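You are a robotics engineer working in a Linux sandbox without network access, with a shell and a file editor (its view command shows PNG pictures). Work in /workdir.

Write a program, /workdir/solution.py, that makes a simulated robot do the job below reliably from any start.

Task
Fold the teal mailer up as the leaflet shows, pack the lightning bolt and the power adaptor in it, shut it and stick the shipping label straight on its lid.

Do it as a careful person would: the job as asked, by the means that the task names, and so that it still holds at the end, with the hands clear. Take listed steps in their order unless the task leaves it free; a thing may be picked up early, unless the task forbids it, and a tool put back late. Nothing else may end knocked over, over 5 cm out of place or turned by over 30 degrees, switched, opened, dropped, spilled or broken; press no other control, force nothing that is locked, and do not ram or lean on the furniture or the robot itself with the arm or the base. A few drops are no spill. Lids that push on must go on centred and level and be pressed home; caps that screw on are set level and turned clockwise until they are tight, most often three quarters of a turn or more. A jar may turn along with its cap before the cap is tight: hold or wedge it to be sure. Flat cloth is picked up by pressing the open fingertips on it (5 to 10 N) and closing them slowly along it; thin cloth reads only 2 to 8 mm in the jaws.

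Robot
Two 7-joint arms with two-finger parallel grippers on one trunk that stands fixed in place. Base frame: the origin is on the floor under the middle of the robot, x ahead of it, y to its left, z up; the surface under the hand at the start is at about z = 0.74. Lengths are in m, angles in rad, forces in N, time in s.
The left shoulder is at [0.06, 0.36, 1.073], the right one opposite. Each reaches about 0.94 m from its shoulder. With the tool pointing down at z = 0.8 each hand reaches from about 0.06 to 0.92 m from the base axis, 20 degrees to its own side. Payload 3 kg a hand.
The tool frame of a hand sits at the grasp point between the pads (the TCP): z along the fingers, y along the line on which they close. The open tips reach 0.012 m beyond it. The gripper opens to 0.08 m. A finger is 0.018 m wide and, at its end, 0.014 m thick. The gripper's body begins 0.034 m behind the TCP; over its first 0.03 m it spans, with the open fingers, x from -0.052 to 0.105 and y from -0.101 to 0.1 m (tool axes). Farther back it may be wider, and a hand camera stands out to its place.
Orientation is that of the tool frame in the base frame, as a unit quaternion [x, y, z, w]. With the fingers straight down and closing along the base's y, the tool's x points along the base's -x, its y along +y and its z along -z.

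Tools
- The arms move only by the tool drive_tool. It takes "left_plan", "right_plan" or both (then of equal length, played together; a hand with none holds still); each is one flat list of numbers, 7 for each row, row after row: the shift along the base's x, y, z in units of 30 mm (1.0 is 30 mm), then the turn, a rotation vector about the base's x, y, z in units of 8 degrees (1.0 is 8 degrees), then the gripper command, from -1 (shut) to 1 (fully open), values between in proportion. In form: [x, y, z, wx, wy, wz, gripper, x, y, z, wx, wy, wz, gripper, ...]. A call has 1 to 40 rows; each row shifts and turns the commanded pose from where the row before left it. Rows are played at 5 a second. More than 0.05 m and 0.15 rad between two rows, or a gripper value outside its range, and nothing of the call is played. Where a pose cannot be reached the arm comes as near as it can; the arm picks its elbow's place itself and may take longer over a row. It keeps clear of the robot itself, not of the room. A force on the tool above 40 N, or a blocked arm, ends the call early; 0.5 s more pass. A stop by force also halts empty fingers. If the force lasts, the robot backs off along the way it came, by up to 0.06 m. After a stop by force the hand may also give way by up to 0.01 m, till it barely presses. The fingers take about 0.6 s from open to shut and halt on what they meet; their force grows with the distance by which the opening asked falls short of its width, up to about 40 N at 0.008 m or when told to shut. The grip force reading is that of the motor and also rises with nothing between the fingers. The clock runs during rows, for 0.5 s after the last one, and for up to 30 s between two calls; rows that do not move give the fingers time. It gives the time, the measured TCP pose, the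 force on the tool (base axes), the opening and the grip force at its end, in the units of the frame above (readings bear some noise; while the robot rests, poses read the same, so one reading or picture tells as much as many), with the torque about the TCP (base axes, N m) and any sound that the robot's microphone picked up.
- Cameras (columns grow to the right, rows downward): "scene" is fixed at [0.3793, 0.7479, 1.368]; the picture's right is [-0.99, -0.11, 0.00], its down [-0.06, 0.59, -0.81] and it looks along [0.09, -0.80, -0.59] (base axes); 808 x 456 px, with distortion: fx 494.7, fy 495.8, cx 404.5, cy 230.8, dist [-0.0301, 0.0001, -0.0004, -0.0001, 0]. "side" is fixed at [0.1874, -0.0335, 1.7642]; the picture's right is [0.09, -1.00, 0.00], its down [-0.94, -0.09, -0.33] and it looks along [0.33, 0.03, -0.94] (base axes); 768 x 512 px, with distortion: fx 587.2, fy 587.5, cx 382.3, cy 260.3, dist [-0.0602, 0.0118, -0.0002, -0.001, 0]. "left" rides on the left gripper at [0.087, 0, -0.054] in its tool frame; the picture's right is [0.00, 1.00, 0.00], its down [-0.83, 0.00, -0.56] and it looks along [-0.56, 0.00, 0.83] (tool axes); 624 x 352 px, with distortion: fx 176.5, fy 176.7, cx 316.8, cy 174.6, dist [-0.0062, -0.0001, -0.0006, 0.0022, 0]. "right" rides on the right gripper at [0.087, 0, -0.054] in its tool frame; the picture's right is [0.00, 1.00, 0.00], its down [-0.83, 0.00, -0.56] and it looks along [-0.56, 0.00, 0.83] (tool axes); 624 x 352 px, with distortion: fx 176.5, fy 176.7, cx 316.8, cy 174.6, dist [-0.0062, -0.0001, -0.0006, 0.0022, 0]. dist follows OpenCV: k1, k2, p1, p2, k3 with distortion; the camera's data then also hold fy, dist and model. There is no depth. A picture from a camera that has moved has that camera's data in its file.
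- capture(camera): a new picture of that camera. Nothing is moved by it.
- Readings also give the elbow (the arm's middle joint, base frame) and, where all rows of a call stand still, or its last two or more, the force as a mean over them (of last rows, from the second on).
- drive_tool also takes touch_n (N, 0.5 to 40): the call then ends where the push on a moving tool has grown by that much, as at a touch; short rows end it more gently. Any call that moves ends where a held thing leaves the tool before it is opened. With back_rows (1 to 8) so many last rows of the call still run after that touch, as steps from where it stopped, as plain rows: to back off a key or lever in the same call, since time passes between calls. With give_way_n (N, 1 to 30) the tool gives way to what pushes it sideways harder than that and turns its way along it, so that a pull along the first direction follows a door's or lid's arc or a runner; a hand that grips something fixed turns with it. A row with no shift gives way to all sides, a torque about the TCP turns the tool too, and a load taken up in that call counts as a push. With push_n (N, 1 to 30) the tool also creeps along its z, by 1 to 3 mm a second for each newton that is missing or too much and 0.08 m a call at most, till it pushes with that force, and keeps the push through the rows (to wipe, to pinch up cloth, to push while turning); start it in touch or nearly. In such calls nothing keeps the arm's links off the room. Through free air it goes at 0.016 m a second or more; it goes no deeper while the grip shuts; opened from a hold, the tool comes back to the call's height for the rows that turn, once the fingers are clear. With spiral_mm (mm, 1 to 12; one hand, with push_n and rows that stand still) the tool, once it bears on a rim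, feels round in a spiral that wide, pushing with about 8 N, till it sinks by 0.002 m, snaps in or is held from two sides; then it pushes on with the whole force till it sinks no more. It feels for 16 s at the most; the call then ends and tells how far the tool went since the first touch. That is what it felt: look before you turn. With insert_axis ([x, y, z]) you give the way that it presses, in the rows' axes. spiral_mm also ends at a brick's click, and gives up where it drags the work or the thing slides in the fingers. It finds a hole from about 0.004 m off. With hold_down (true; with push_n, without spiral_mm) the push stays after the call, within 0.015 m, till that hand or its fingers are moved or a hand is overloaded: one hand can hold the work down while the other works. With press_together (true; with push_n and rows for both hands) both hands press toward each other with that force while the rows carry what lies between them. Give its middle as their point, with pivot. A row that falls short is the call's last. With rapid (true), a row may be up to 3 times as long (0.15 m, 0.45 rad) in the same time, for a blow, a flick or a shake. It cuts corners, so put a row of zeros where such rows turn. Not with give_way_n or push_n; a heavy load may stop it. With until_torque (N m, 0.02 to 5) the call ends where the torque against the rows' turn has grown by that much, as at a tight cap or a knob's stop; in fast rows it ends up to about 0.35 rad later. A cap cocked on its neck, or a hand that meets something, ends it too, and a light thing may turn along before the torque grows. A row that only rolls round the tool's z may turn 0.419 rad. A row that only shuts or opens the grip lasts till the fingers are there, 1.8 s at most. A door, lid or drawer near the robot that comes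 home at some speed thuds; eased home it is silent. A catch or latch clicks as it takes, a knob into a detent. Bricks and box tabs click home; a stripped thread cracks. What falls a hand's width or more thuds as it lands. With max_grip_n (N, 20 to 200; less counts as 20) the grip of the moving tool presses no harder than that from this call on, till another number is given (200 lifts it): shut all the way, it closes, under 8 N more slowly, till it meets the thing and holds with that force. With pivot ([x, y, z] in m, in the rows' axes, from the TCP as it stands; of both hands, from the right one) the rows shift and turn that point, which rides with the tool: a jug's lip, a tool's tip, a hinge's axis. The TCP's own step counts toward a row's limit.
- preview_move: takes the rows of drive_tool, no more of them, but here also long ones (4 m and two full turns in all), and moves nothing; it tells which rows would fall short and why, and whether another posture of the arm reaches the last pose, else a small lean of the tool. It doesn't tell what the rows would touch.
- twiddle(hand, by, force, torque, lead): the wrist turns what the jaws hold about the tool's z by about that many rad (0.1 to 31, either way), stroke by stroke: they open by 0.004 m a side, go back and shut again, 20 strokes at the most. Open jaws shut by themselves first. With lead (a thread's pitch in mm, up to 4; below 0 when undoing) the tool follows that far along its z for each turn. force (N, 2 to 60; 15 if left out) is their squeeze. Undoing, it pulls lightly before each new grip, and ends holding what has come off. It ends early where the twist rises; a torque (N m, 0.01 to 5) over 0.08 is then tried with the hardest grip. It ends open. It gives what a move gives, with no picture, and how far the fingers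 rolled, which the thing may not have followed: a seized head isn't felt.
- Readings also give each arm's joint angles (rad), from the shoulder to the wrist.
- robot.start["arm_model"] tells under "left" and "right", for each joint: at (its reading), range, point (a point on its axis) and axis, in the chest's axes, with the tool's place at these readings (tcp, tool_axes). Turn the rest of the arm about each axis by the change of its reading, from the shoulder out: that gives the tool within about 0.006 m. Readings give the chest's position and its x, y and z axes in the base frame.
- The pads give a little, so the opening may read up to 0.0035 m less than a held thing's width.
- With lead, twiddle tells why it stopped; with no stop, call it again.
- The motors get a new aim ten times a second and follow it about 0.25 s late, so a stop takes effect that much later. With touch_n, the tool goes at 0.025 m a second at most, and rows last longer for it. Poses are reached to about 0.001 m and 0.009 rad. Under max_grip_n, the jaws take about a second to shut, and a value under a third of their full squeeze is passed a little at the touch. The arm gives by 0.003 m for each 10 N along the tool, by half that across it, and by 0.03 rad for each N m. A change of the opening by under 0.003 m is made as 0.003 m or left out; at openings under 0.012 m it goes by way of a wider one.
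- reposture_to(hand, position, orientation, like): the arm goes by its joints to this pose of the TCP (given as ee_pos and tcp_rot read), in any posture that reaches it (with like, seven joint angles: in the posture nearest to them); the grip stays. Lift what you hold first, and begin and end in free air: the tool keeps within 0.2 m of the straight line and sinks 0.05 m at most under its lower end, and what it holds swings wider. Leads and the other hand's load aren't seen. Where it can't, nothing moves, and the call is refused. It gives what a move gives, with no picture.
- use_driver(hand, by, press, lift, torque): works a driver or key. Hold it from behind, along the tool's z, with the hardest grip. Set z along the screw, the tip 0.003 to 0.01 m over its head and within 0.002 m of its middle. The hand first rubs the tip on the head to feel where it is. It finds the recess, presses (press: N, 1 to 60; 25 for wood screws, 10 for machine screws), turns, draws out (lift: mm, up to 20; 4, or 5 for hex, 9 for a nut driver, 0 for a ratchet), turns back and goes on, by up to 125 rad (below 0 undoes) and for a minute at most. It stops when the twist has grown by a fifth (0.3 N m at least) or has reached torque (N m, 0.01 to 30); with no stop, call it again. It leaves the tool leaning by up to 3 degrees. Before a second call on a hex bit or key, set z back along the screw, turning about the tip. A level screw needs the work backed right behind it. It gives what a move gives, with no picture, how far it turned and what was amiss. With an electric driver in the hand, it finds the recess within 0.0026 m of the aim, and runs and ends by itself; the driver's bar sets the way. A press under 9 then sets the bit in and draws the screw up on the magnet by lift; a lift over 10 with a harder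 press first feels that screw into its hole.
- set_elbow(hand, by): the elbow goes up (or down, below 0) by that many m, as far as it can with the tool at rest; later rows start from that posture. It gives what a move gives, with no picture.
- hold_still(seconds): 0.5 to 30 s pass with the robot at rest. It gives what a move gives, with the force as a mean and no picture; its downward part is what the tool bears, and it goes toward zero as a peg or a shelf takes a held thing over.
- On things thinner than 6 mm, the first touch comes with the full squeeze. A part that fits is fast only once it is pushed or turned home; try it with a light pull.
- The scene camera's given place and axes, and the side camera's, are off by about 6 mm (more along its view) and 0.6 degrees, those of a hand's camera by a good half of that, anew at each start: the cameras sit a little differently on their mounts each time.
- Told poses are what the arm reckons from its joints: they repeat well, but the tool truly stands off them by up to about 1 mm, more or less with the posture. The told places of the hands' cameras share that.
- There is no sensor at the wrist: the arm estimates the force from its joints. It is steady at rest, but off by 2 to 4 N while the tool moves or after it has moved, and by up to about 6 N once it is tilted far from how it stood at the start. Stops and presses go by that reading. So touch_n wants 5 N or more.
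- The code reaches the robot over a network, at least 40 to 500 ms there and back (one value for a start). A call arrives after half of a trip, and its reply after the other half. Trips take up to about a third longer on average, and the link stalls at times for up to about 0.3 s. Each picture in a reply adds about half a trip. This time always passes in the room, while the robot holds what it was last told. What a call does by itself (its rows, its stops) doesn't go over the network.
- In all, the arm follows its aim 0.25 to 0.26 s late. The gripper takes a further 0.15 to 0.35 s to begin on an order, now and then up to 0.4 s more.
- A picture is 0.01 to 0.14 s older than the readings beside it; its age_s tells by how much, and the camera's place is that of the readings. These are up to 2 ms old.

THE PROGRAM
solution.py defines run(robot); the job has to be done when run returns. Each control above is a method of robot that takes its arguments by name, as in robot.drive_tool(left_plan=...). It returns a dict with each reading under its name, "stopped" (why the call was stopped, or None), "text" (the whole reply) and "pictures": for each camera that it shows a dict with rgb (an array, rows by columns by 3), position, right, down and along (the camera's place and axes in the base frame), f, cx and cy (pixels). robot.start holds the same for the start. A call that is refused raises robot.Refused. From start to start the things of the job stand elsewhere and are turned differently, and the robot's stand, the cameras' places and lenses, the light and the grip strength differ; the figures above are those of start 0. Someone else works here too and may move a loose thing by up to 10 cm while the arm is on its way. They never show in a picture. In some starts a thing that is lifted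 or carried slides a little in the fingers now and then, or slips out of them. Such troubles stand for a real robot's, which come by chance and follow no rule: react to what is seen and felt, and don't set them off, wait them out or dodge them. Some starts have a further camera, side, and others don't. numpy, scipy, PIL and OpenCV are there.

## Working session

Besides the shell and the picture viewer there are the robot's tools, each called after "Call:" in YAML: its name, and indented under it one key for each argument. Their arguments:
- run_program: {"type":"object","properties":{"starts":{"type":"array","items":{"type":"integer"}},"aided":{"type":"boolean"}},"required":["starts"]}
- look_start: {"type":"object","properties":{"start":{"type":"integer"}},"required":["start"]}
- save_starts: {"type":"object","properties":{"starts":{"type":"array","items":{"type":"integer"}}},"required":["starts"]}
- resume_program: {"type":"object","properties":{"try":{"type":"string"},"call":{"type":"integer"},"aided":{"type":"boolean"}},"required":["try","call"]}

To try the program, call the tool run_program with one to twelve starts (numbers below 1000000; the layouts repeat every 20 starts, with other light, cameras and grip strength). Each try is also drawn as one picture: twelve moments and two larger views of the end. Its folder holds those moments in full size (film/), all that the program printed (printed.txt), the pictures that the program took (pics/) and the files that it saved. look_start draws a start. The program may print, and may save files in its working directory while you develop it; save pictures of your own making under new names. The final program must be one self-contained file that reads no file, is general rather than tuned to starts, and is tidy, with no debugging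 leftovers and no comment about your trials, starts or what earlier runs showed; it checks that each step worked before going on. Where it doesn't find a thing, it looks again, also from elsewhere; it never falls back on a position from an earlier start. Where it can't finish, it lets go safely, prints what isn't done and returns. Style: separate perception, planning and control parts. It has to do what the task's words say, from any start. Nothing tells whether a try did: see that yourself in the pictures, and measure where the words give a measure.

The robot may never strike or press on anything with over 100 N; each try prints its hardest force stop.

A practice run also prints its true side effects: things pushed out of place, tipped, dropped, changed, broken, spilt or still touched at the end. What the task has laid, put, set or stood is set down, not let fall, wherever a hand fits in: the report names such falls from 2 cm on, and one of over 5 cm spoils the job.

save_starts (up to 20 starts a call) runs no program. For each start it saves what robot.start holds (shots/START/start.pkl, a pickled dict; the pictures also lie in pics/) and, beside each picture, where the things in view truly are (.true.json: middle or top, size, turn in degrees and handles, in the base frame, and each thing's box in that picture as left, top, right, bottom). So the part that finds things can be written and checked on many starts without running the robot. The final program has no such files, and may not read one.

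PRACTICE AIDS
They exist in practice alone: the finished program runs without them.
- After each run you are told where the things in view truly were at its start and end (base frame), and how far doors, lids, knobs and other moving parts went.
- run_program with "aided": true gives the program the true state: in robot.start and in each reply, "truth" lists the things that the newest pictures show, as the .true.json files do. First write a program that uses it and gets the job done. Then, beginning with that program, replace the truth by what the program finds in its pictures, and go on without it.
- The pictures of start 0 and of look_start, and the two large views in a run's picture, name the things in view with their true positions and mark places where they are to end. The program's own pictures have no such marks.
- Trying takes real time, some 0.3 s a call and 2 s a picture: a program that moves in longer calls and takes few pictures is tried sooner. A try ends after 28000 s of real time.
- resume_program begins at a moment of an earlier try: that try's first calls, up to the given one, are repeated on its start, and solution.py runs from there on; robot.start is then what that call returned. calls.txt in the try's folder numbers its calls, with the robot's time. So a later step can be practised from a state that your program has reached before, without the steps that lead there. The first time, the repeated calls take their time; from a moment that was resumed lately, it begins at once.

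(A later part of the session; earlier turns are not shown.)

```bash
cd /workdir; cat src/ctl.py src/main.py src/dev.py
```

```text
# ======================================================================================
# Control: the arms
# ======================================================================================

class Trouble(Exception):
    """A step did not go as planned."""


class Arms:
    """Plays lists of poses, and keeps the pose that each hand was last told."""

    def __init__(self, robot):
        self.robot = robot
        self.reply = robot.start
        self.reach = {hand: Reach(robot.start, hand) for hand in SIDE}
        self.told = {hand: self.measured(hand) for hand in SIDE}
        self.clicks = 0

    def measured(self, hand):
        return Pose(np.array(self.reply[hand + "_ee_pos"]) * 1000,
                    Rotation.from_quat(self.reply[hand + "_tcp_rot"]).as_matrix(),
                    min(self.reply[hand + "_grip_width"] * 1000, 80.0))

    def force(self, hand):
        return np.array(self.reply[hand + "_contact_force"])

    def joints(self, hand):
        return np.array(self.reply[hand + "_joint angles"])

    def settle(self, hand):
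        """Takes the measured pose for the told one, after a call that chose its own way."""
        self.told[hand] = opened(self.measured(hand), self.told[hand].width)

    def astray(self, hand):
        there, told = self.measured(hand), self.told[hand]
        return np.linalg.norm(there.pos - told.pos) > 14 or Rotation.from_matrix(there.rot @ told.rot.T).magnitude() > 0.1

    @staticmethod
    def rows(poses):
        rows = []
        for a, b in zip(poses, poses[1:]):
            turn = np.degrees(Rotation.from_matrix(b.rot @ a.rot.T).as_rotvec())
            rows += [*(b.pos - a.pos) / 30, *turn / 8, np.clip(b.width / 40 - 1, -1, 1)]
        return [float(value) for value in rows]

    def move(self, paths, step=45.0, turn=7.5, loose=False, **options):
        """Plays a path for one hand or for both, and returns why it did not get to the end, or None.

        With `loose`, the jaws only guide the work, so the path goes on when they lose touch with it."""
        tracks = {hand: stepped(hand, [self.told[hand], *path], step, turn) for hand, path in paths.items()}
        count = max(len(track) for track in tracks.values())
        for track in tracks.values():
            track += [track[-1]] * (count - len(track))
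        done = 0
        while done < count - 1:
            parts = {hand: [self.told[hand]] + track[done + 1:done + 41] for hand, track in tracks.items()}
            self.reply = self.robot.drive_tool(**{hand + "_plan": self.rows(part) for hand, part in parts.items()}, **options)
            text, stopped = self.reply["text"], self.reply["stopped"]
            self.clicks += sum(line.count("click") for line in text.splitlines() if "heard" in line)
            self.told.update({hand: part[-1] for hand, part in parts.items()})
            if not stopped and "push_n" not in options and any(map(self.astray, parts)):
                stopped = "a hand fell short of its pose"
            for hand in SIDE:
                if hand in parts and (stopped or "push_n" in options) or re.search(hand + r" hand(\): the force| out of reach)", text):
                    self.settle(hand)
            row = re.search(r"row (\d+).*left the tool", stopped or "")
            if stopped and not (loose and row):
                return stopped
            done += max(1, int(row.group(1)) - 1) if stopped else 40
        return None

    def go_both(self, paths, **options):
        """Plays paths that have to run through."""
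        stopped = self.move(paths, **options)
        if stopped:
            raise Trouble(stopped.split(";")[0])

    def go(self, hand, *path, **options):
        self.go_both({hand: path}, **options)

    def wait(self, seconds):
        self.reply = self.robot.hold_still(seconds=seconds)

    def fly(self, hand, pose, joints):
        """Goes to a pose by the joints, and tells whether there was a way."""
        try:
            self.reply = self.robot.reposture_to(hand=hand, position=(pose.pos / 1000).tolist(), like=joints.tolist(),
                                                 orientation=Rotation.from_matrix(pose.rot).as_quat().tolist())
        except self.robot.Refused:
            return False
        self.settle(hand)
        return True

    def bring(self, goals, slack=0.4):
        """Takes hands to poses high in the air, each into the posture nearest to the joints given with it."""
        paths, flights = {}, {}
        for hand, (pose, like) in goals.items():
            reach, here = self.reach[hand], self.told[hand]
            wanted = reach.solve(pose, like)[0]
            path = [raised(here, TABLE + 260), pose]
            joints, ease = reach.follow([here, *path], self.joints(hand))
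            if ease < 0.05 or np.abs(joints - wanted).max() > slack:
                path, flights[hand] = [opened(raised(here, TABLE + 320), pose.width)], reach.unfolded(pose, wanted)
            paths[hand] = path
        self.move(paths)
        for hand, flight in flights.items():
            if not self.fly(hand, *flight):
                self.move({hand: [stopover(SIDE[hand])]})
                if not self.fly(hand, *flight) and self.fly(hand, stopover(SIDE[hand]), ELBOW_UP):
                    self.fly(hand, *flight)
        short = {hand: [pose] for hand, (pose, _) in goals.items() if np.linalg.norm(self.told[hand].pos - pose.pos) > 10}
        if short:
            self.go_both(short)

    def ready(self, paths, choice=0, swivel=75.0):
        """Brings hands to the starts of their paths, in postures from which they can follow them."""
        goals = {}
        for hand, path in paths.items():
            rated = self.reach[hand].postures(path, self.joints(hand), swivel)
            if not rated:
                raise Trouble(f"the {hand} arm cannot get there")
            good = [joints for rating, joints in rated if rating > 0] or [rated[0][1]]
            goals[hand] = path[0], good[choice % len(good)]
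        self.bring(goals, 0.15)

    def swing_elbow(self, hand, like):
        """Moves the elbow toward a posture while the tool stays where it is."""
        reach, joints = self.reach[hand], self.joints(hand)
        wanted = reach.solve(self.told[hand], np.r_[like[:6], joints[6]])[0]
        rise = reach.forward(wanted)[2][3, 2] - reach.forward(joints)[2][3, 2]
        if abs(rise) > 25:
            self.reply = self.robot.set_elbow(hand=hand, by=float(rise) / 1000)

    def grip(self, hand, width):
        """Sets the opening, and returns what it then reads."""
        self.move({hand: [opened(self.told[hand], width)] * 2})
        return self.measured(hand).width

    def pinch(self, hand, what):
        if not 1.5 < self.grip(hand, 0) < 5:
            raise Trouble(what + " is not between the jaws")

    def let_go(self, hand, width, stroke):
        """Opens the jaws from a standing wall. Card may cling to a pad, so a short stroke strips it off."""
        self.grip(hand, 12)
        self.move({hand: [shifted(self.told[hand], stroke), self.told[hand]]}, step=3.0, loose=True)
        self.grip(hand, width)

    def touch(self, hand, by):
        """Feels along `by`, and tells whether the tool met something."""
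        return bool(self.move({hand: [shifted(self.told[hand], by)]}, step=1.0, touch_n=5))

    def press(self, hand, force, rows=6, width=None):
        """Pushes along the tool with a steady force, while the jaws go to `width`."""
        pose = self.told[hand] if width is None else opened(self.told[hand], width)
        self.move({hand: [pose] * rows}, push_n=force, loose=True)

    def hold_down(self, hand, force=18.0):
        """From just above the work, presses it onto the table until the hand is moved again."""
        for _ in range(3):
            stopped = self.move({hand: [self.told[hand]] * 8}, push_n=force, hold_down=True, insert_axis=[0, 0, -1])
            if not stopped and self.force(hand)[2] > force / 2:
                return
        raise Trouble(f"the {hand} hand finds nothing to press on")

    def let_up(self, hand, by=25.0):
        self.move({hand: [shifted(self.told[hand], by * UP)] * 2}, step=6.0, loose=True)
        self.settle(hand)

    def withdraw(self):
        """Lets go with both hands, and draws them back the way they point."""
        for hand in SIDE:
            self.settle(hand)
        for hand in SIDE:
            if self.told[hand].pos[2] < TABLE + 250:
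                self.move({hand: [opened(backed(self.told[hand], 2), min(80, self.measured(hand).width + 12))] * 4}, loose=True)
                self.move({hand: [backed(self.told[hand], 30), 40.0, backed(self.told[hand], 100)]}, step=10, loose=True)



def run(robot):
    job = Job(robot)
    steps = job.steps()
    while steps and job.perform(steps[0]):
        steps.pop(0)
    if steps:
        job.guarded("standing clear", job.overview)
        print("Not done: " + "; ".join(step.name for step in steps) + ".")
    else:
        print("The mailer is folded, packed, shut and labelled.")


np.set_printoptions(precision=1, suppress=True, linewidth=250)
import pickle, time, traceback
NAMES={'front wall':'front','back wall':'back','lid':'lid','tuck flap':'tuck'}
for _s in('left','right'): NAMES.update({f'{_s} front ear':f'{_s} front ear',f'{_s} back ear':f'{_s} back ear',f'{_s} outer wall':f'{_s} outer',f'{_s} wall top':f'{_s} top',f'{_s} inner wall':f'{_s} inner',f'{_s} lid wing':f'{_s} wing'})
TRUTH={}; LOG=[]; FITS=[]
def take(r):
    for t in r.get('truth',[]): TRUTH[t['name'].replace('teal mailer ','')]=t
def true_angles(): return {v:TRUTH[k]['now'] for k,v in NAMES.items() if k in TRUTH}
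def short(A): return ' '.join(f"{''.join(w[0] for w in n.split())}={v:.0f}" for n,v in sorted(A.items()) if abs(v)>1.5 and n in PANELS and not(n.endswith(('top','inner','outer','ear')) and abs(v-90)<4))
def dbg(job,name,*hands,est=None):
    name=str(name); a=job.arms; B=job.box if 'yaw' in job.mailer else Place([0,0,0],0); out=f"{a.reply['clock']:.0f} #{len(LOG)} {name}:"
    for h in hands:
        p=a.measured(h); out+=f" {h[0]}{B.local(p.pos)} w{p.width:.1f} F{a.force(h)@B.axes} J{a.joints(h)}"
    m=TRUTH.get('teal mailer')
    if m and hands and not est: out+=f" box{B.local(np.array(m['centre'])*1000).round()} {m['yaw']:.0f}/{m['tilt']}"
    out+=''.join(' <'+l[:40]+'>' for l in a.reply['text'].split('\n') if 'heard' in l)
    if est:
        n,s=est; t=TRUTH.get(n); FITS.append((len(LOG),name,n,dict(s),dict(TRUTH))); out+=f" sup {s['support']:.2f}"
        if 'yaw' in s:
            out+=f" at({s['x']:.0f},{s['y']:.0f},{s['yaw']:.0f})"
            if t:
                d=wrap(s['yaw']-t['yaw']); d=d if n==MAILER else (d+90)%180-90
                out+=f" err({s['x']-t['centre'][0]*1000:.1f},{s['y']-t['centre'][1]*1000:.1f},{d:.1f})"
            if n==MAILER: out+=' EST '+short(s)+' TRUE'
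    if hands and not est or est and est[0]==MAILER: out+=' '+short(true_angles())
    open('dbg.txt','a').write(out+'\n')
    if name.startswith('===='): STATES.append((len(LOG)-1,name,{k:v for k,v in vars(job).items() if k not in('arms','eyes','troubles')},job.eyes.mounts)); STATES[-1]=pickle.dumps(plain(STATES[-1]))
STATES=[]
def plain(x):
    if isinstance(x,Place): return ('Place',list(map(float,x.origin)),x.yaw)
    if isinstance(x,Item): return x.name
    if isinstance(x,dict): return {k:plain(v) for k,v in x.items()}
    if isinstance(x,(list,tuple,set,np.ndarray)): return [plain(v) for v in x]
    return round(float(x),3) if isinstance(x,(float,np.floating)) else x
class Spy:
    def __init__(s,robot): s.robot=robot; LOG.append(('start',{},{x:v for x,v in robot.start.items() if x not in('pictures','truth')})); take(robot.start)
    def __getattr__(s,n):
        f=getattr(s.robot,n)
        if not callable(f) or n in('Refused',): return f
        def g(**k):
            t=time.time(); r=f(**k); take(r); LOG.append((n,k,{'real':time.time()-t,**{x:v for x,v in r.items() if x not in('pictures','truth')}})); return r
        return g
def restore(job,S):
    _,_,V,M=S; P=lambda p:Place(p[1],p[2])
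    job.mailer=V['mailer']; job.places={k:P(p) for k,p in V['places'].items()}; job.packed={i for i in ITEMS if i.name in V['packed']}; job.locked=set(V['locked'])
    job.labelled=V['labelled']; job.edge=V['edge']; job.sites=Sites(*map(P,V['sites']))
    for h in SIDE: job.eyes.mounts[h][:]=M[h]
def run(robot):
    job=Job(Spy(robot))
    try:
        steps=job.steps()
        if RESUME: restore(job,RESUME); steps=steps[[s.name for s in steps].index(RESUME[1][5:-2]):]
        for step in steps[:COUNT]:
            if not job.perform(step): print('NOT DONE',step.name); dbg(job,'NOT DONE '+step.name); break
        dbg(job,'end','left','right')
    except Exception: print("CRASH"); dbg(job,"CRASH "+traceback.format_exc()[-400:])
    finally:
        pickle.dump(LOG,open('log.pkl','wb')); pickle.dump((FITS,STATES,job.eyes.mounts),open('fits.pkl','wb'))
```

```bash
cd /workdir; cat src/plan.py
```

```text
# ======================================================================================
# Planning: the poses of each step, in the frame of the thing that is worked on.
# A frame's side names the hand on its +x side.
# ======================================================================================

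CARRY = 260.0     # how high the sheet's floor hangs while its back crease is begun
SLOPE = -16.0     # how that floor slopes
HANGING = 34.0    # the front crease's angle under the sheet's weight
HELD = 85.0       # the front wall's angle in the hand that holds the box by it
STANDING = 89.0   # the back wall's angle once the sides hold it
NAIL = np.array([-HALF_FINGER, 0, TIP])   # the edge of the shut fingertips, away from the camera

# Rectangles (x0, x1, y0, y1) that the card and the hands need, lower than the goods are tall or than the feeder is.
SHEET = [(-227, 227, -58, 58), (-141, 141, -120, 120), (-135, 135, 120, 222), (-78, 78, 222, 285)]
FRONT_LOW = [(-95, 95, -200, -110)]
FRONT_TALL = [(-75, 130, -170, -90), (5, 50, -245, -90), (-65, 105, -205, -90)]
FLAPS = [(-230, 230, -85, 60), (-150, 150, -160, 200)]
LEFT_LOW = [(-345, 230, -125, 135)]
RIGHT_LOW = [(-200, 345, -125, 135)]
RIGHT_TALL = [(-400, 400, -40, 20), (-330, 330, -125, 120), (-275, 275, -200, 220)]
BOX_TALL = [(-140, 140, -120, 120)]
INSIDE = [(-75, 75, -48, 48)]

Sites = namedtuple("Sites", "laying left right home")


def watch(side, over, out=185.0, height=330.0, lean=22.0):
    """Beside a point on the table, with the camera looking down and across."""
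    return Place((*over[:2], TABLE), -90, side).pose((out, 0, height), 0, (lean, 0), 0, tip=(0, 0, 0))


def lookout(side, number=0):
    """High over the table, with the camera looking down and ahead."""
    x, y = ((390, 230), (520, 400), (580, 160))[number]
    return Pose(np.array([x, -side * y, TABLE + 350]), attitude(180), 0.0)


def stopover(side):
    """In free air and far from the arm's limits."""
    return Pose(np.array([560.0, -side * 330.0, TABLE + 350]), attitude(MIDDLE_HEADING[HAND[side]]), 0.0)


def aside(side, of):
    return Pose(np.array([420.0, of[1] - side * 480.0, TABLE + 340]), attitude(-side * 90), 0.0)


# ---- room to work

def grid(place, rectangles, pitch=15.0):
    """Points that cover rectangles of a frame."""
    def span(low, high):
        return np.linspace(low, high, 2 + int((high - low) / pitch))

    return place.point([(x, y, 0) for x0, x1, y0, y1 in rectangles for x in span(x0, x1) for y in span(y0, y1)])


def outskirts(item, margin):
    x, y = np.array(item.size) / 2 + margin
    return -x, x, -y, y


def footprint(item, place, margin=0.0):
    return grid(place, [outskirts(item, margin)], 10.0)


def gap(points, zones):
    """The least distance from points to zones, each a frame and its rectangles."""
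    return min(np.hypot(x - np.clip(x, x0, x1), y - np.clip(y, y0, y1)).min()
               for place, rectangles in zones for x, y in [place.local(points)[:, :2].T] for x0, x1, y0, y1 in rectangles)


def choose_sites(edge, label):
    """Where to work on the mailer: square to the robot, on the table, and just clear of the feeder."""
    def clear(x, rectangles):
        places = [Place((x, 10 + y, TABLE), -90) for y in sorted(range(-250, 290, 10), key=abs)]
        return max(places, key=lambda place: min(gap(feeder, [(place, rectangles)]), 12))

    feeder, x = grid(label, FEEDER), max(475, edge + 75)
    return Sites(clear(min(x, edge + 215), FLAPS), clear(x, FLAPS), clear(x, RIGHT_TALL), clear(x, BOX_TALL))


def room_for_front(sheet, label, edge):
    """The nearest place for the flat sheet at which a hand has room to get at its front edge."""
    def rearmost(place):
        return grid(place, SHEET, 60)[:, 0].max()

    feeder = grid(label, FEEDER)
    for shift in sorted(((x, y, 0) for x in range(-60, 41, 10) for y in range(-200, 201, 10)), key=np.linalg.norm):
        place = Place(sheet.origin + shift, sheet.yaw)
        on_table = place.origin[0] >= min(sheet.origin[0], edge + 200) and rearmost(place) <= max(edge + 465, rearmost(sheet))
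        if on_table and gap(feeder, [(place, FRONT_TALL + SHEET * any(shift))]) > 8:
            return place
    return sheet


def busy_zones(sites, sheet):
    """Where the goods must not lie."""
    return [(sheet, FRONT_LOW + SHEET), (sites.laying, FLAPS), (sites.left, LEFT_LOW), (sites.right, RIGHT_LOW)]


def waiting_places(item, zones, box):
    """Places for an item outside the zones, each with the points that have to be bare table; the roomiest and nearest first."""
    spots = sorted(((x, y, TABLE) for x in range(340, 800, 20) for y in range(100, 600, 20)),
                   key=lambda spot: np.linalg.norm(spot - box.point((-300, 170, 0))))
    places = [Place(spot, yaw) for spot in spots if gap(np.array([spot]), zones) > 25 for yaw in (0, -45, -90, 45)]
    for margin in (30, 20, 11):
        yield from ((place, footprint(item, place, margin)) for place in places if gap(footprint(item, place), zones) > margin - 5)


# ---- the front and back walls

def sheet_hold(frame, z, pull=0.0):
    """One open finger on the sheet's floor."""
    lean = toward(100, 24)
    return frame.pose((0, 24 - pull, z), 100, lean, 40, corner(100, lean, -UP))


def edge_push(frame, y, z):
    """The shut fingertips against the front wall's free edge."""
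    return frame.pose((28, y, z), -90, tip=NAIL)


def behind_front(frame, edge, angle):
    """The shut fingertips behind the front wall, whose free edge lay at y = `edge` and which now stands at `angle`.

    At low angles they rise faster than that edge does, or it would jam against them."""
    back = np.interp(angle, (50, 100), (0, 15))
    below = np.interp(angle, (20, 55, 90), (16, 7, 10))
    slope = max(angle, 90 - back)
    y = edge + WALL * (1 - cos(angle)) + below * cos(slope) - MID * sin(angle)
    return frame.pose((28, y, MID + WALL * sin(angle) - below * sin(slope)), -90, (0, -back), tip=NAIL)


def wall_pinch(frame, grasp, angle, width, radius=48.0):
    """The jaws astride the front wall, which stands at `angle`. A grasp is a place along the wall and a heading."""
    point = (grasp[0], -HALF_DEPTH - radius * cos(angle), MID + radius * sin(angle))
    return frame.pose(point, grasp[1], (0, angle - 90), width, tip=(0, 0, 0))


def carry_path(start, grasp, angle, end):
    """Lifts the sheet by its front wall and swings it round to hang in the frame `end`."""
    first, last = wall_pinch(start, grasp, angle, 0), wall_pinch(end, grasp, HANGING, 0)
    turn = wrap(end.yaw - start.yaw)
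    path = [first, shifted(first, 60 * UP)]
    for t in np.linspace(0, 1, 2 + int(abs(turn) / 10)):
        frame = Place(start.origin, start.yaw + turn * t, start.side)
        rot = wall_pinch(frame, grasp, angle + (HANGING - SLOPE - angle) * t, 0).rot
        path.append(Pose(np.array([*(first.pos + (last.pos - first.pos) * t)[:2], TABLE + 340 - 20 * t]), rot, 0.0))
    return path + [last]


def wing_pinch(frame, angle, width, out=0.0):
    """The jaws on a lid wing from the side, with the back crease at `angle`."""
    point = on_panel({"back": angle}, "lid", 116 + out, 193)
    return frame.pose(point, 270 + angle, (90, 0), width, tip=(0, 0, 0))


def flap_hold(frame, z):
    """Both open fingers on a side flap."""
    return frame.pose((203, 0, z), 0, width=80)


def rear(frame, x, y, z, lean):
    return frame.pose((x, y, z), 90, (0, lean))


def wall_push(frame, way, angle, radius=48.0):
    """The shut fingertips on the outside of the back (way 1) or front (way -1) wall, which stands at `angle`."""
    lean = np.interp(angle, (90, 130), (30, 15)) if way > 0 else 0.0
    off = MID + HALF_FINGER * abs(sin(angle + lean))
    y = HALF_DEPTH + radius * cos(angle) + off * sin(angle)
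    return frame.pose((30, way * y, MID + radius * sin(angle) - off * cos(angle)), way * 90, (0, way * lean))


# ---- the ears and the side walls

def wall_hold(frame, width, roll=0.0, edge=141.0):
    """The jaws astride the front wall near its -x end, with the box tipped by `roll` about the line x = -edge."""
    edge = np.array([-edge, 0, 0])
    point = np.array([-64, -HALF_DEPTH - 52 * cos(HELD), MID + 52 * sin(HELD)])
    tipped = spin([0, -roll, 0])
    rot = tipped @ spin([90 - HELD, 0, 0]) @ attitude(180, (-26, 0))
    return frame.pose(edge + tipped @ (point - edge), *heading_and_lean(rot), width, tip=(0, 0, 0))


def ear_push(frame, way, angle, heading, lean, wall, reach=40.0, z=38.0):
    """One open finger on the outside of the back (way 1) or front (way -1) ear, which stands at `angle`."""
    outward = np.array([sin(angle), way * cos(angle), 0])
    along = np.array([cos(angle), -way * sin(angle), 0])
    hinge = np.array([EAR_X, way * (HALF_DEPTH + z * cos(wall)), z])
    facing = np.clip(-4 * outward @ attitude(heading, lean), -1, 1)
    tip = np.array([facing[0] * HALF_FINGER, way * (80 + FINGER) / 2 + facing[1] * FINGER / 2, TIP])
    return frame.pose(hinge + reach * along + MID * outward, heading, lean, 80, tip)


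def back_ear_push(frame, angle, fixed):
    """The hand rolls and leans to get past the lid's wing. The ear pulls its wall in and then out, unless that is `fixed`."""
    keys = np.array([(0, -18, 37, -14, 84, 43), (15, -25, 36, -20, 90, 43), (30, -55, 26, -28, 93, 43),
                     (50, -75, 20, -30, 94, 43), (70, -90, 12, -29, 92, 43), (90, -100, 8, -26, 84, 42),
                     (115, -102, 2, -19, 74, 33), (150, -102, 0, -10, 64, 35)])
    heading, lean_x, lean_y, wall, reach = (np.interp(angle, keys[:, 0], column) for column in keys.T[1:])
    if not fixed:
        return ear_push(frame, 1, angle, heading, (lean_x, lean_y), wall, reach, z=36.0)
    lean_y = min(lean_y, -25) if angle > 50 else lean_y
    return ear_push(frame, 1, angle, heading, (lean_x, lean_y), 88, min(reach, 40), np.interp(angle, (50, 90), (36, 41)))


def back_ear_pinch(frame, wall, width, lift=0.0):
    point = on_panel({"back": wall, "right back ear": 90}, "right back ear", EAR_X + 40, HALF_DEPTH + 44)
    return frame.pose(point + lift * UP, -90, (0, 70 - wall), width, tip=(0, 0, 0))


def unfolded_ear(frame, way):
    """Points on the back (way 1) or front (way -1) ear, if that has sprung back out."""
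    return frame.point([(EAR_X + reach, way * HALF_DEPTH, z) for reach in (28, 34, 40) for z in (25, 35, 45)])


def ramp(frame, x, z, heading, lean):
    """The shut fingers as a ramp under the side flap."""
    return frame.pose((x, -8, z), heading, (lean, 0), 0, corner(heading, (lean, 0), (-1, 0, 0)))


def astride(frame, x, z, lean, width):
    """The jaws astride the side wall, placed by the end of the outer finger's pad."""
    return frame.pose((x, np.interp(lean, (8, 26), (4, -8)), z), -90, (lean, 0), width, (0, -width / 2, TIP))


def side_extremes(frame, fixed):
    """The poses of a side's making that ask the most of the arm."""
    return [*(ear_push(frame, -1, angle, 0, (0, 0), HELD) for angle in (-18, 146)),
            *(back_ear_push(frame, angle, fixed) for angle in (0, 30, 70, 150)),
            ramp(frame, 190, 48, 0, 35), ramp(frame, 97, 99, -90, 30), astride(frame, 133, 38, 35, 60), astride(frame, 97, 24.5, 0, 15)]


# ---- the goods

def item_grasp(item, place, z, width):
    return place.pose((0, 0, z), item.heading, toward(item.heading, 6), width)


def over_item(item, place, z, width):
    """Higher up, the hand keeps farther ahead of things near its shoulder, or the elbow would fold shut."""
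    return shifted(item_grasp(item, place, z, width), (max(0, 400 - place.origin[0]) * max(0, z - 30) / 90, 0, 0))


def handy(item, place):
    """An item looks the same turned half round; this is the way that suits the left wrist."""
    return place if abs(wrap(place.yaw + item.heading - 130)) <= 90 else Place(place.origin, place.yaw + 180)


# ---- the lid

def lid_angles(lid, **more):
    """The crease angles of a box whose lid stands at `lid` to the floor."""
    return {"back": STANDING, "lid": lid - STANDING, **{name.replace("_", " "): angle for name, angle in more.items()}}


def rim_press(frame, above, out=0.0):
    """One open finger on the front wall's top edge, toward its -x end."""
    return frame.pose((-50 - out, -HALF_DEPTH - 1, TOP_Z + above), 180, width=80, tip=(0, (80 + FINGER) / 2, TIP))


def tuck_pinch(frame, tuck, width, out=0.0, lid=92.0):
    """The jaws on the tuck flap from the side."""
    point = on_panel(lid_angles(lid, tuck=tuck), "tuck", 66 + out, LID_END + 45)
    rot = spin([lid - 90 + tuck, 0, 0]) @ attitude(180, (np.interp(tuck, (70, 110), (80, 87)), 0))
    return frame.pose(point, *heading_and_lean(rot), width, tip=(0, 0, 0))


def wing_grasp(frame, wing, heading, width, back_off=0.0, lid=90.0):
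    """The tip of the outer finger's pad on the outside of a lid wing."""
    point = on_panel(lid_angles(lid, right_wing=wing), "right wing", WING_X + 33, 187, -MID - back_off)
    return frame.pose(point, heading, toward(heading, 45), width, (-HALF_FINGER, -max(width, CARD) / 2, TIP))


def wing_cage(frame, x, front, gap=0.0):
    """From the side: one finger `gap` behind the lid, the other with its tip at `x`, and `front` before the lid."""
    width = front + MID + gap
    return frame.pose(on_panel(lid_angles(93), "lid", x, 194, front), 180, (80, 0), width, (0, -width / 2, TIP))


def corner_grasp(frame, stage, off=0.0):
    """From above, the jaws across the crease between lid and tuck flap. The stages fold both until the flap is in."""
    keys = np.array([(92, 67, 12, 45), (105, 69, 24, 44), (118, 72, 42, 42), (128, 80, 56, 40), (132, 90, 63, 40),
                     (135, 100, 68, 40), (140, 113, 72, 40), (148, 114, 72, 39), (157, 114, 72, 37)])
    lid, tuck, on_lid, on_tuck = (np.interp(stage, range(len(keys)), column) for column in keys.T)
    angles = lid_angles(lid, tuck=tuck)
    back = on_panel(angles, "lid", 0, LID_END - on_lid, -MID - off)
    front = on_panel(angles, "tuck", 0, LID_END + on_tuck, -MID - off)
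    chord = front - back
    return frame.pose((back + front) / 2, 0, (0, np.degrees(np.arctan2(chord[2], -chord[1]))), np.linalg.norm(chord))


def lid_push(frame, lid, lean, width):
    """The hind finger on the lid, with the other one ahead of it in the air."""
    point = on_panel(lid_angles(lid), "lid", 0, LID_END - 72, -MID)
    return frame.pose(point, 0, (0, lean), width, (0, -width / 2, TIP))


# ---- the label

LabelWays = namedtuple("LabelWays", "looking lifting peeling over laying leaving")


def label_ways(feeder, spot, heading):
    """The right hand's paths, all from the label's -y end, with the fingertips at (y, z).

    The lower finger lifts the free end before the jaws shut, which would otherwise crumple it."""
    def path(frame, width, *points):
        return [frame.pose((0, y, z), heading, (0, -50), width) for y, z in points]

    return LabelWays(path(feeder, 26, (50, 200), (15, 120), (-18, 45)),
                     path(feeder, 26, (-38, 26), (-45, 10), (-28, -3.5), (-28, 4), (-24.5, 12)),
                     path(feeder, 0, (-20, 28), (-8, 53), (0, 78), (15, 120)),
                     path(spot, 0, (-8, 110), (-8, 62)),
                     path(spot, 0, (-8, 54), (-12, 48), (-19, 36), (-24, 24), (-26, 17)),
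                     path(spot, 10, (-24, 21), (-44, 21), (-64, 25), (-70, 60)))


def label_dab(frame, x, y, z):
    """The shut fingertips on the label, with the wrist leaning out of the other hand's way."""
    return frame.pose((x, y, z), 90, (0, 24), 0, NAIL * (-1, 1, 1))


# ---- the arms' postures

ELBOW_OUT = np.array([-1.3, 1.35, 1.9, 2.4, -1.0, 1.3, -0.5])    # leaves room between the arms
ELBOW_UP = np.array([0.5, 0.2, 0.2, 2.3, 0.0, 0.8, -0.8])
ELBOW_WIDE = np.array([-0.9, 1.0, 2.0, 2.8, -1.7, 1.5, 0.5])     # lets the tool lean toward the trunk, close to it


class Reach:
    """One arm's kinematics, to choose a posture from which it can follow a path."""

    def __init__(self, start, hand):
        model = start["arm_model"][hand]
        chest = np.array(start["chest position"]) * 1000
        self.hand = hand
        self.at = np.array(model["at"])
        self.low, self.high = np.array(model["range"]).T
        self.points = np.array(model["point"]) * 1000 + chest
        self.axes = np.array(model["axis"]) / np.linalg.norm(model["axis"], axis=1, keepdims=True)
        self.tcp = np.array(model["tcp"]) * 1000 + chest
        self.tool = np.array(model["tool_axes"]).T

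    def forward(self, joints):
        """The tool's place and axes, each joint's place, and the Jacobian."""
        rot, shift, points, axes = np.eye(3), np.zeros(3), [], []
        for point, axis, angle in zip(self.points, self.axes, np.degrees(joints - self.at)):
            points.append(rot @ point + shift)
            axes.append(rot @ axis)
            turn = spin(axis * angle)
            rot, shift = rot @ turn, rot @ (point - turn @ point) + shift
        pos = rot @ self.tcp + shift
        return pos, rot @ self.tool, np.array(points), np.hstack([np.cross(axes, (pos - points) / 300), axes]).T

    def solve(self, pose, joints):
        """The joints nearest to the given ones that reach a pose, and their ease: below 0 if they miss it."""
        for _ in range(25):
            pos, rot, _, jacobian = self.forward(joints)
            error = np.r_[(pose.pos - pos) / 300, Rotation.from_matrix(pose.rot @ rot.T).as_rotvec()]
            if np.abs(error).max() < 2e-3:
                room = np.clip(np.minimum(joints - self.low, self.high - joints) / 0.4, 0, 1)
                return joints, np.linalg.svd(jacobian * room, compute_uv=False)[-1]
            change = jacobian.T @ np.linalg.solve(jacobian @ jacobian.T + 1e-3 * np.eye(6), error)
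            joints = np.clip(joints + change / max(1, np.abs(change).max() / 0.3), self.low, self.high)
        return joints, -np.abs(error).max()

    def unfolded(self, pose, joints):
        """A pose and its joints, moved out from the shoulder if the elbow is nearly folded shut there."""
        outward = (pose.pos - self.points[0]) * (1, 1, 0)
        for _ in range(8):
            if joints[3] > 2.7:
                pose = shifted(pose, outward * 15 / np.linalg.norm(outward))
                joints = self.solve(pose, joints)[0]
        return pose, joints

    def swivel(self, joints):
        """How far the elbow stands out from straight up, round the line from shoulder to wrist."""
        points = self.forward(joints)[2]
        line = (points[4] - points[0]) / np.linalg.norm(points[4] - points[0])
        up, elbow = UP - line * line[2], points[3] - points[0]
        return np.degrees(np.arctan2(SIDE[self.hand] * elbow @ np.cross(line, up), elbow @ up))

    def follow(self, path, joints):
        """The joints at a path's end, and the least ease on the way. An elbow turned in or down counts against it."""
        least = np.inf
        for pose in stepped(self.hand, path, 50.0, 12.0):
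            joints, ease = self.solve(pose, joints)
            least = min(least, ease - 0.01 * max(0, abs(self.swivel(joints) - 45) - 65))
            if least < -0.05:
                break
        return joints, least

    def postures(self, path, present, swivel=75.0):
        """Ratings and joints at a path's first pose, the best for following that path first."""
        scattered = np.random.default_rng(0).uniform(self.low, self.high, (60, 7)) * (0.8, 0.8, 0.8, 0, 0.8, 0.6, 0.8)
        rated = []
        for seed in (present, ELBOW_OUT, ELBOW_UP, ELBOW_WIDE, *(scattered + (0, 0, 0, 2.3, 0, 0, 0))):
            joints, ease = self.solve(path[0], seed)
            if ease > 0.05 and all(np.abs(joints - other).max() > 0.25 for _, other in rated):
                rating = min(self.follow(path, joints)[1], 0.2) - 0.001 * abs(self.swivel(joints) - swivel)
                rated.append((rating + 0.03 * (seed is present), joints))
        return sorted(rated, key=lambda pair: -pair[0])
```

```bash
cd /workdir; for d in runs/07[4-9]* runs/080*; do echo -n "$d: "; awk '/==== rolling/{if(n)printf "%s ",n; n=0; printf "| %s ",$6} / press /{n++} /==== packing the light/{if(n)printf "%s ",n; n=0} END{print n?n:""}' $d/dbg.txt; done; grep -h -A40 'rolled' runs/080_start5/dbg.txt | grep -E 'rolled|press|open' | head -30 | cut -c1-260
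```

```text
runs/074_start0: | left 5 | right 3 
runs/074_start10: | left 3 | right 4 
runs/074_start13: | left 5 | right 3 
runs/074_start17: | left 3 | right 5 
runs/074_start5: 
runs/074_start9: | left 2 | right | right 5 
runs/075_start5: 
runs/076_start5: 
runs/077_start5: 
runs/078_start0: 
runs/078_start11: 
runs/078_start13: 
runs/078_start14: 
runs/078_start2: 
runs/078_start7: 
runs/079_start1: | left 3 | right 2 
runs/079_start11: | left 5 | right 3 
runs/079_start2: | left | left 4 | right 4 
runs/079_start3: | left 3 | right 4 
runs/079_start4: | left 3 | right 3 
runs/079_start6: | left 3 | right 2 
runs/079_start7: | left 3 | right 5 
runs/079_start8: | left 9 | right 4 
runs/080_start0: | left 2 | right 3 
runs/080_start10: | left 5 | right 4 
runs/080_start12: | left 2 | right 3 
runs/080_start13: | left 3 | right 4 
runs/080_start14: | left 2 | right 5 
runs/080_start15: | left 3 | right 3 
runs/080_start16: | left 3 | right | right 3 
runs/080_start18: | left 3 | right 2 
runs/080_start19: | left 7 | right 3 
runs/080_start5: | left 10 | right 3 
318 #166 rolled: l[-85.2   4.   44.8] w17.5 F[ 0.5 -2.6 17.9] J[-0.7  1.1  1.2  2.3 -1.4  0.9  1.4] box[1. 3. 2.] -92/0 b=78 f=84 li=111 lt=55 l=5 rbe=-3 rfe=-4 ri=6
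323 #167 press 8.4: l[-88.6   5.   36.4] w9.2 F[-6.2 -2.3 18.7] J[-0.7  1.1  1.1  2.3 -1.4  0.9  1.4] box[1. 3. 2.] -91/0 b=81 f=84 li=120 lt=59 l=5 rbe=-3 rfe=-4 ri=6
325 #168 open: l[-87.1   4.5  34.2] w15.1 F[-3.5 -2.6 21.7] J[-0.7  1.1  1.1  2.3 -1.4  0.9  1.4] box[0. 3. 2.] -91/0 b=82 f=84 li=108 lt=65 l=5 rbe=-3 rfe=-4 ri=6
332 #171 press 8.0: l[-90.    4.9  34.2] w9.3 F[-6.3 -2.8 21.7] J[-0.7  1.   1.1  2.3 -1.4  0.9  1.4] box[0. 2. 2.] -91/0 b=82 f=84 li=113 lt=67 l=5 rbe=-3 rfe=-4 ri=6
334 #172 open: l[-89.    5.1  33.8] w15.3 F[-4.9 -3.5 21.6] J[-0.7  1.   1.1  2.3 -1.4  0.9  1.4] box[0. 2. 2.] -91/0 b=82 f=84 li=109 lt=69 l=5 rbe=-3 rfe=-4 ri=6
342 #175 press 8.8: l[-89.9   4.8  33.7] w10.3 F[-7.  -3.8 23.5] J[-0.7  1.   1.1  2.3 -1.4  0.9  1.4] box[-1.  1.  2.] -90/0 b=82 f=85 li=110 lt=69 l=5 rbe=-3 rfe=-4 ri=6
345 #176 open: l[-89.2   5.1  33.8] w15.3 F[-3.6 -3.  22.6] J[-0.7  1.   1.1  2.3 -1.4  0.9  1.4] box[-1.  1.  2.] -91/0 b=82 f=85 li=110 lt=69 l=5 rbe=-3 rfe=-4 ri=6
352 #179 press 7.6: l[-90.3   4.8  33.9] w9.2 F[-5.4 -2.4 21.6] J[-0.7  1.   1.1  2.3 -1.4  0.9  1.4] box[0. 1. 2.] -90/0 b=82 f=85 li=111 lt=69 l=5 rbe=-3 rfe=-4 ri=6
355 #180 open: l[-89.5   4.9  33.6] w15.1 F[-5.8 -1.5 20.2] J[-0.7  1.   1.1  2.3 -1.4  0.9  1.4] box[-1.  1.  2.] -90/0 b=82 f=85 li=110 lt=69 l=5 rbe=-3 rfe=-4 ri=6
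362 #183 press 8.4: l[-90.1   5.1  34. ] w9.2 F[-5.9 -2.3 21.1] J[-0.7  1.   1.1  2.3 -1.4  0.9  1.4] box[0. 1. 2.] -90/0 b=82 f=85 li=110 lt=70 l=5 rbe=-3 rfe=-4 ri=6
365 #184 open: l[-89.1   5.8  33.8] w15.1 F[-5.8 -1.3 23.4] J[-0.7  1.   1.1  2.3 -1.4  0.9  1.4] box[0. 1. 2.] -91/0 b=82 f=85 li=110 lt=69 l=5 rbe=-3 rfe=-4 ri=6
371 #187 press 9.2: l[-89.7   4.8  33.7] w10.6 F[-6.4 -2.1 22.1] J[-0.7  1.   1.1  2.3 -1.4  0.9  1.4] box[-1.  1.  2.] -90/0 b=82 f=85 li=109 lt=69 l=5 rbe=-3 rfe=-4 ri=6
374 #188 open: l[-89.4   4.9  33.6] w14.5 F[-5.3 -0.7 23.8] J[-0.7  1.   1.1  2.3 -1.4  0.9  1.4] box[-1.  1.  2.] -90/0 b=82 f=85 li=109 lt=69 l=5 rbe=-3 rfe=-4 ri=6
380 #191 press 8.4: l[-90.4   4.8  34. ] w9.2 F[-6.6 -2.3 21.5] J[-0.6  1.   1.1  2.3 -1.4  0.9  1.4] box[-1.  1.  2.] -90/0 b=82 f=85 li=111 lt=69 l=5 rbe=-3 rfe=-4 ri=6
383 #192 open: l[-89.6   4.8  33.6] w15.1 F[-4.   0.  19.1] J[-0.7  1.   1.1  2.3 -1.4  0.9  1.4] box[-1.  1.  2.] -90/0 b=82 f=85 li=110 lt=69 l=5 rbe=-3 rfe=-4 ri=6
390 #195 press 8.0: l[-90.8   5.4  34. ] w9.2 F[-5.  -3.7 23.6] J[-0.6  1.   1.1  2.3 -1.3  0.9  1.4] box[-1.  1.  2.] -90/0 b=82 f=85 li=111 lt=69 l=5 rbe=-3 rfe=-4 ri=6
393 #196 open: l[-90.    5.3  33.8] w15.1 F[-3.7 -1.4 20.6] J[-0.6  1.   1.1  2.3 -1.3  0.8  1.4] box[-1.  1.  2.] -91/0 b=82 f=85 li=110 lt=69 l=5 rbe=-3 rfe=-4 ri=6
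400 #199 press 8.8: l[-89.8   5.1  34.1] w10.0 F[-4.9 -2.5 21.9] J[-0.6  1.   1.1  2.3 -1.3  0.8  1.4] box[-1.  1.  2.] -90/0 b=82 f=85 li=110 lt=69 l=5 rbe=-3 rfe=-4 ri=6
403 #200 open: l[-89.2   5.2  33.6] w15.1 F[-4.7 -1.1 20.5] J[-0.6  1.   1.1  2.3 -1.3  0.8  1.4] box[-1.  1.  1.] -90/0 b=82 f=85 li=110 lt=69 l=5 rbe=-3 rfe=-4 ri=6
410 #203 press 7.6: l[-90.2   4.7  33.9] w9.2 F[-6.5 -2.5 21.4] J[-0.6  1.   1.1  2.3 -1.3  0.8  1.4] box[-1.  1.  2.] -90/0 b=82 f=85 li=111 lt=69 l=5 rbe=-3 rfe=-4 ri=6
412 #204 open: l[-88.8   5.   32.3] w15.1 F[-4.3 -1.2 20.4] J[-0.6  1.   1.1  2.3 -1.3  0.8  1.4] box[-1.  1.  2.] -90/0 <heard: click, click> b=83 f=85 li=98 lt=82 l=5 rbe=-3 rfe=-4 ri=6
494 #242 rolled: r[81.9  2.7 45.3] w19.2 F[-11.3  -1.2  19.7] J[-0.6  1.1  1.2  2.2 -1.4  1.   1.4] box[-3.  1.  1.] -90/0 b=89 f=86 l=4 ri=63 rt=98
498 #243 press 8.4: r[82.5  2.6 45.4] w18.4 F[-9.7  0.4 21.9] J[-0.6  1.1  1.2  2.2 -1.4  1.   1.5] box[-3.  1.  1.] -90/0 b=89 f=85 l=4 ri=67 rt=95
500 #244 open: r[82.5  2.7 45.5] w18.7 F[-8.7 -1.6 22.2] J[-0.6  1.1  1.2  2.2 -1.4  1.   1.4] box[-3.  1.  1.] -90/0 b=89 f=85 l=4 ri=68 rt=95
508 #247 press 8.0: r[86.5  2.4 46.1] w14.7 F[-8.2 -6.3 22.3] J[-0.6  1.1  1.2  2.2 -1.4  1.   1.4] box[-1.  1.  1.] -90/0 b=89 f=85 l=4 rt=79
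510 #248 open: r[86.2  4.2 33.4] w16.6 F[-13.6   0.   17.6] J[-0.6  1.1  1.1  2.2 -1.4  1.   1.5] box[0. 0. 1.] -91/0 b=89 f=85 l=4 ri=94 rt=76
517 #251 press 8.8: r[88.7  4.4 33. ] w9.2 F[ 3.4  1.  21.9] J[-0.6  1.1  1.1  2.2 -1.4  0.9  1.5] box[-1.  0.  2.] -90/0 b=89 f=86 l=4 ri=102 rt=79
520 #252 open: r[88.   4.4 31.7] w15.1 F[ 2.  -0.  21.9] J[-0.6  1.1  1.1  2.2 -1.4  0.9  1.5] box[-1.  0.  2.] -90/0 <heard: click, click> b=89 f=86 l=4
```

```bash
cd /workdir; cat src/geo.py src/card.py
```

```text
import re
import time
from collections import namedtuple
from contextlib import contextmanager

import cv2
import numpy as np
from scipy.ndimage import map_coordinates
from scipy.spatial.transform import Rotation

# ======================================================================================
# Geometry. Lengths are in mm and angles in degrees; only the Arms class speaks metres.
# ======================================================================================

TIP = 12.2          # fingertips, beyond the TCP
HALF_FINGER = 8.7   # half a finger's width
FINGER = 14.0       # a finger's thickness at its end
UP = np.array([0.0, 0.0, 1.0])
HAND = {1: "right", -1: "left"}
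SIDE = {"right": 1, "left": -1}
MIDDLE_HEADING = {"left": 125.0, "right": -125.0}   # the middle of each wrist's roll

Pose = namedtuple("Pose", "pos rot width")


def sin(angle):
    return np.sin(np.radians(angle))


def cos(angle):
    return np.cos(np.radians(angle))


def wrap(angle, middle=0.0):
    return (angle - middle + 180.0) % 360.0 - 180.0 + middle


def toward(heading, amount=1.0):
    return np.array([cos(heading), sin(heading)]) * amount


def spin(vector):
    """The rotation matrix of a rotation vector given in degrees."""
    return cv2.Rodrigues(np.radians(np.asarray(vector, float)))[0]


def attitude(heading, lean=(0.0, 0.0)):
    """The tool pointing down with its camera toward `heading`, then its wrist leant toward +x and +y."""
    upright = np.array([[cos(heading), sin(heading), 0], [sin(heading), -cos(heading), 0], [0, 0, -1]])
    return spin([-lean[1], lean[0], 0]) @ upright


def heading_and_lean(rot):
    """The inverse of attitude()."""
    wrist = -rot[:, 2]
    flat = np.hypot(wrist[0], wrist[1])
    lean = wrist[:2] / max(flat, 1e-9) * np.degrees(np.arctan2(flat, wrist[2]))
    upright = spin([lean[1], -lean[0], 0]) @ rot
    return np.degrees(np.arctan2(upright[1, 0], upright[0, 0])), lean


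def corner(heading, lean, direction, width=0.0):
    """The corner of the fingertips (tool axes) that stands out farthest in a direction."""
    signs = np.sign(np.round(np.asarray(direction, float) @ attitude(heading, lean), 6))
    return np.array([signs[0] * HALF_FINGER, signs[1] * (width / 2 + FINGER), TIP])


class Place:
    """A frame on the table. With side -1 its x is mirrored, so that one plan serves either hand."""

    def __init__(self, origin, yaw, side=1, pitch=0.0, roll=0.0):
        self.origin = np.array(origin, float)
        self.yaw, self.side, self.pitch, self.roll = float(yaw), side, pitch, roll
        self.axes = Rotation.from_euler("ZXY", [yaw, pitch, roll], degrees=True).as_matrix() @ np.diag([side, 1.0, 1.0])

    def mirrored(self, side):
        return Place(self.origin, self.yaw, side, self.pitch, self.roll)

    def point(self, local):
        return self.origin + np.asarray(local, float) @ self.axes.T

    def local(self, point):
        return (np.asarray(point, float) - self.origin) @ self.axes

    def pose(self, point, heading, lean=(0.0, 0.0), width=0.0, tip=(0.0, 0.0, TIP)):
        """The pose that puts the tool's point `tip` (tool axes) at `point`."""
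        rot = attitude(heading, lean)
        pos = np.asarray(point, float) - rot @ np.asarray(tip, float)
        return Pose(self.point(pos), self.axes @ rot @ np.diag([1.0, self.side, 1.0]), width)


def shifted(pose, by, width=None):
    return Pose(pose.pos + np.asarray(by, float), pose.rot, pose.width if width is None else width)


def opened(pose, width):
    return pose._replace(width=width)


def backed(pose, by):
    """A pose drawn back along its tool."""
    return shifted(pose, -by * pose.rot[:, 2])


def raised(pose, height):
    """A pose lifted to at least a height."""
    return shifted(pose, max(0.0, height - pose.pos[2]) * UP)


def between(hand, start, end, step, turn):
    """Poses from start to end, rolling the wrist the way that its range allows."""
    (h0, lean0), (h1, lean1) = heading_and_lean(start.rot), heading_and_lean(end.rot)
    h0, h1 = wrap(h0, MIDDLE_HEADING[hand]), wrap(h1, MIDDLE_HEADING[hand])
    if abs(wrap(h1 - h0)) < 20:
        h1 = h0 + wrap(h1 - h0)
    angle = np.hypot(h1 - h0, np.linalg.norm(lean1 - lean0))
    count = max(1, int(np.ceil(max(np.linalg.norm(end.pos - start.pos) / step, angle / turn) - 1e-6)))
    return [Pose(start.pos + (end.pos - start.pos) * t,
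                 attitude(h0 + (h1 - h0) * t, lean0 + (lean1 - lean0) * t),
                 start.width + (end.width - start.width) * t)
            for t in np.arange(1, count + 1) / count]


def stepped(hand, path, step, turn):
    """A path cut into short steps. A number in the path sets the step length from there on."""
    poses = [path[0]]
    for item in path[1:]:
        if isinstance(item, Pose):
            poses += between(hand, poses[-1], item, step, turn)
        else:
            step = item
    return poses


# ======================================================================================
# The mailer. Its frame: the middle of its floor, y toward the lid, z up from the table.
# ======================================================================================

TABLE = 740.0
CARD = 3.0
MID = CARD / 2
HALF_DEPTH = 56.3     # front and back creases
EAR_X = 90.0
SIDE_X = 93.2
WALL = 63.1           # every wall's height, crease to crease
TOP_Z = MID + WALL
LID_END = 229.1       # the crease between lid and tuck flap
WING_X = 82.0

Panel = namedtuple("Panel", "parent hinge outward outline")


def both_ways(half):
    return half + [(-x, y) for x, y in reversed(half)]


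def flat_panels():
    panels = {
        "floor": Panel(None, None, None, both_ways([(93.2, -56.3), (93.2, 56.3)])),
        "front": Panel("floor", (0, -56.3), (0, -1), both_ways([(90, -56.3), (90, -119.3), (10.5, -119.3), (6, -110)])),
        "back": Panel("floor", (0, 56.3), (0, 1), both_ways([(90, 56.3), (90, 119.4)])),
        "lid": Panel("back", (0, 119.4), (0, 1), both_ways([(82, 119.4), (82, 229.1)])),
        "tuck": Panel("lid", (0, 229.1), (0, 1), both_ways([(77.5, 229.1), (76, 266), (71, 279), (59, 285)])),
    }
    ear = [(90, 59), (141.3, 60), (141.3, 101.5), (116, 115), (90, 117)]
    for side, name in HAND.items():
        def add(part, parent, hinge, outline):
            panels[f"{name} {part}"] = Panel(parent, (side * hinge, 0), (side, 0), [(side * x, y) for x, y in outline])

        add("front ear", "front", EAR_X, [(x, -y) for x, y in ear])
        add("back ear", "back", EAR_X, ear)
        add("wing", "lid", WING_X, [(82, 121), (97, 125), (112, 136), (125, 152), (135.2, 169), (135.2, 203), (82, 222)])
        add("outer", "floor", SIDE_X, [(93.2, -57.5), (156.3, -57.5), (156.3, 57.5), (93.2, 57.5)])
        add("top", f"{name} outer", 156.3, [(156.3, -54), (163, -54), (163, 54), (156.3, 54)])
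        add("inner", f"{name} top", 163, [(163, -53.5), (222.7, -50.7), (222.7, 50.7), (163, 53.5)])
    return panels


PANELS = flat_panels()


def fold(angles):
    """For each panel, the rotation and shift that take it from the flat sheet to the given crease angles."""
    placed = {"floor": (np.eye(3), np.zeros(3))}
    for name, panel in PANELS.items():
        if panel.parent:
            rot, shift = placed[panel.parent]
            hinge = np.array([*panel.hinge, MID])
            own = spin(np.array([panel.outward[1], -panel.outward[0], 0]) * angles.get(name, 0.0))
            placed[name] = rot @ own, rot @ (hinge - own @ hinge) + shift
    return placed


def on_panel(angles, name, x, y, off=0.0):
    """Where a point of the flat sheet, `off` above its middle plane, lies once folded."""
    rot, shift = fold(angles)[name]
    return rot @ np.array([x, y, MID + off]) + shift



# The other things. An item is gripped at `heading`, and goes to `spot` in the box, turned by `turn`.
Item = namedtuple("Item", "name size heading width grip_z spot turn")
BOLT = Item("lightning bolt", (120.0, 50.0), -153.0, 38.0, 6.0, (-20.0, 2.0), 45.0)
ADAPTOR = Item("power adaptor", (66.0, 38.0), 180.0, 38.0, 10.0, (40.0, -5.0), 90.0)
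ITEMS = (BOLT, ADAPTOR)
LABEL = "shipping label"
MAILER = "teal mailer"
FEEDER = [(-60, 60, -20.5, 97.5), (-30, 30, -45, 0)]   # its body and the label's free end, in the label's frame
FEEDER_HEIGHT = 75.0
```

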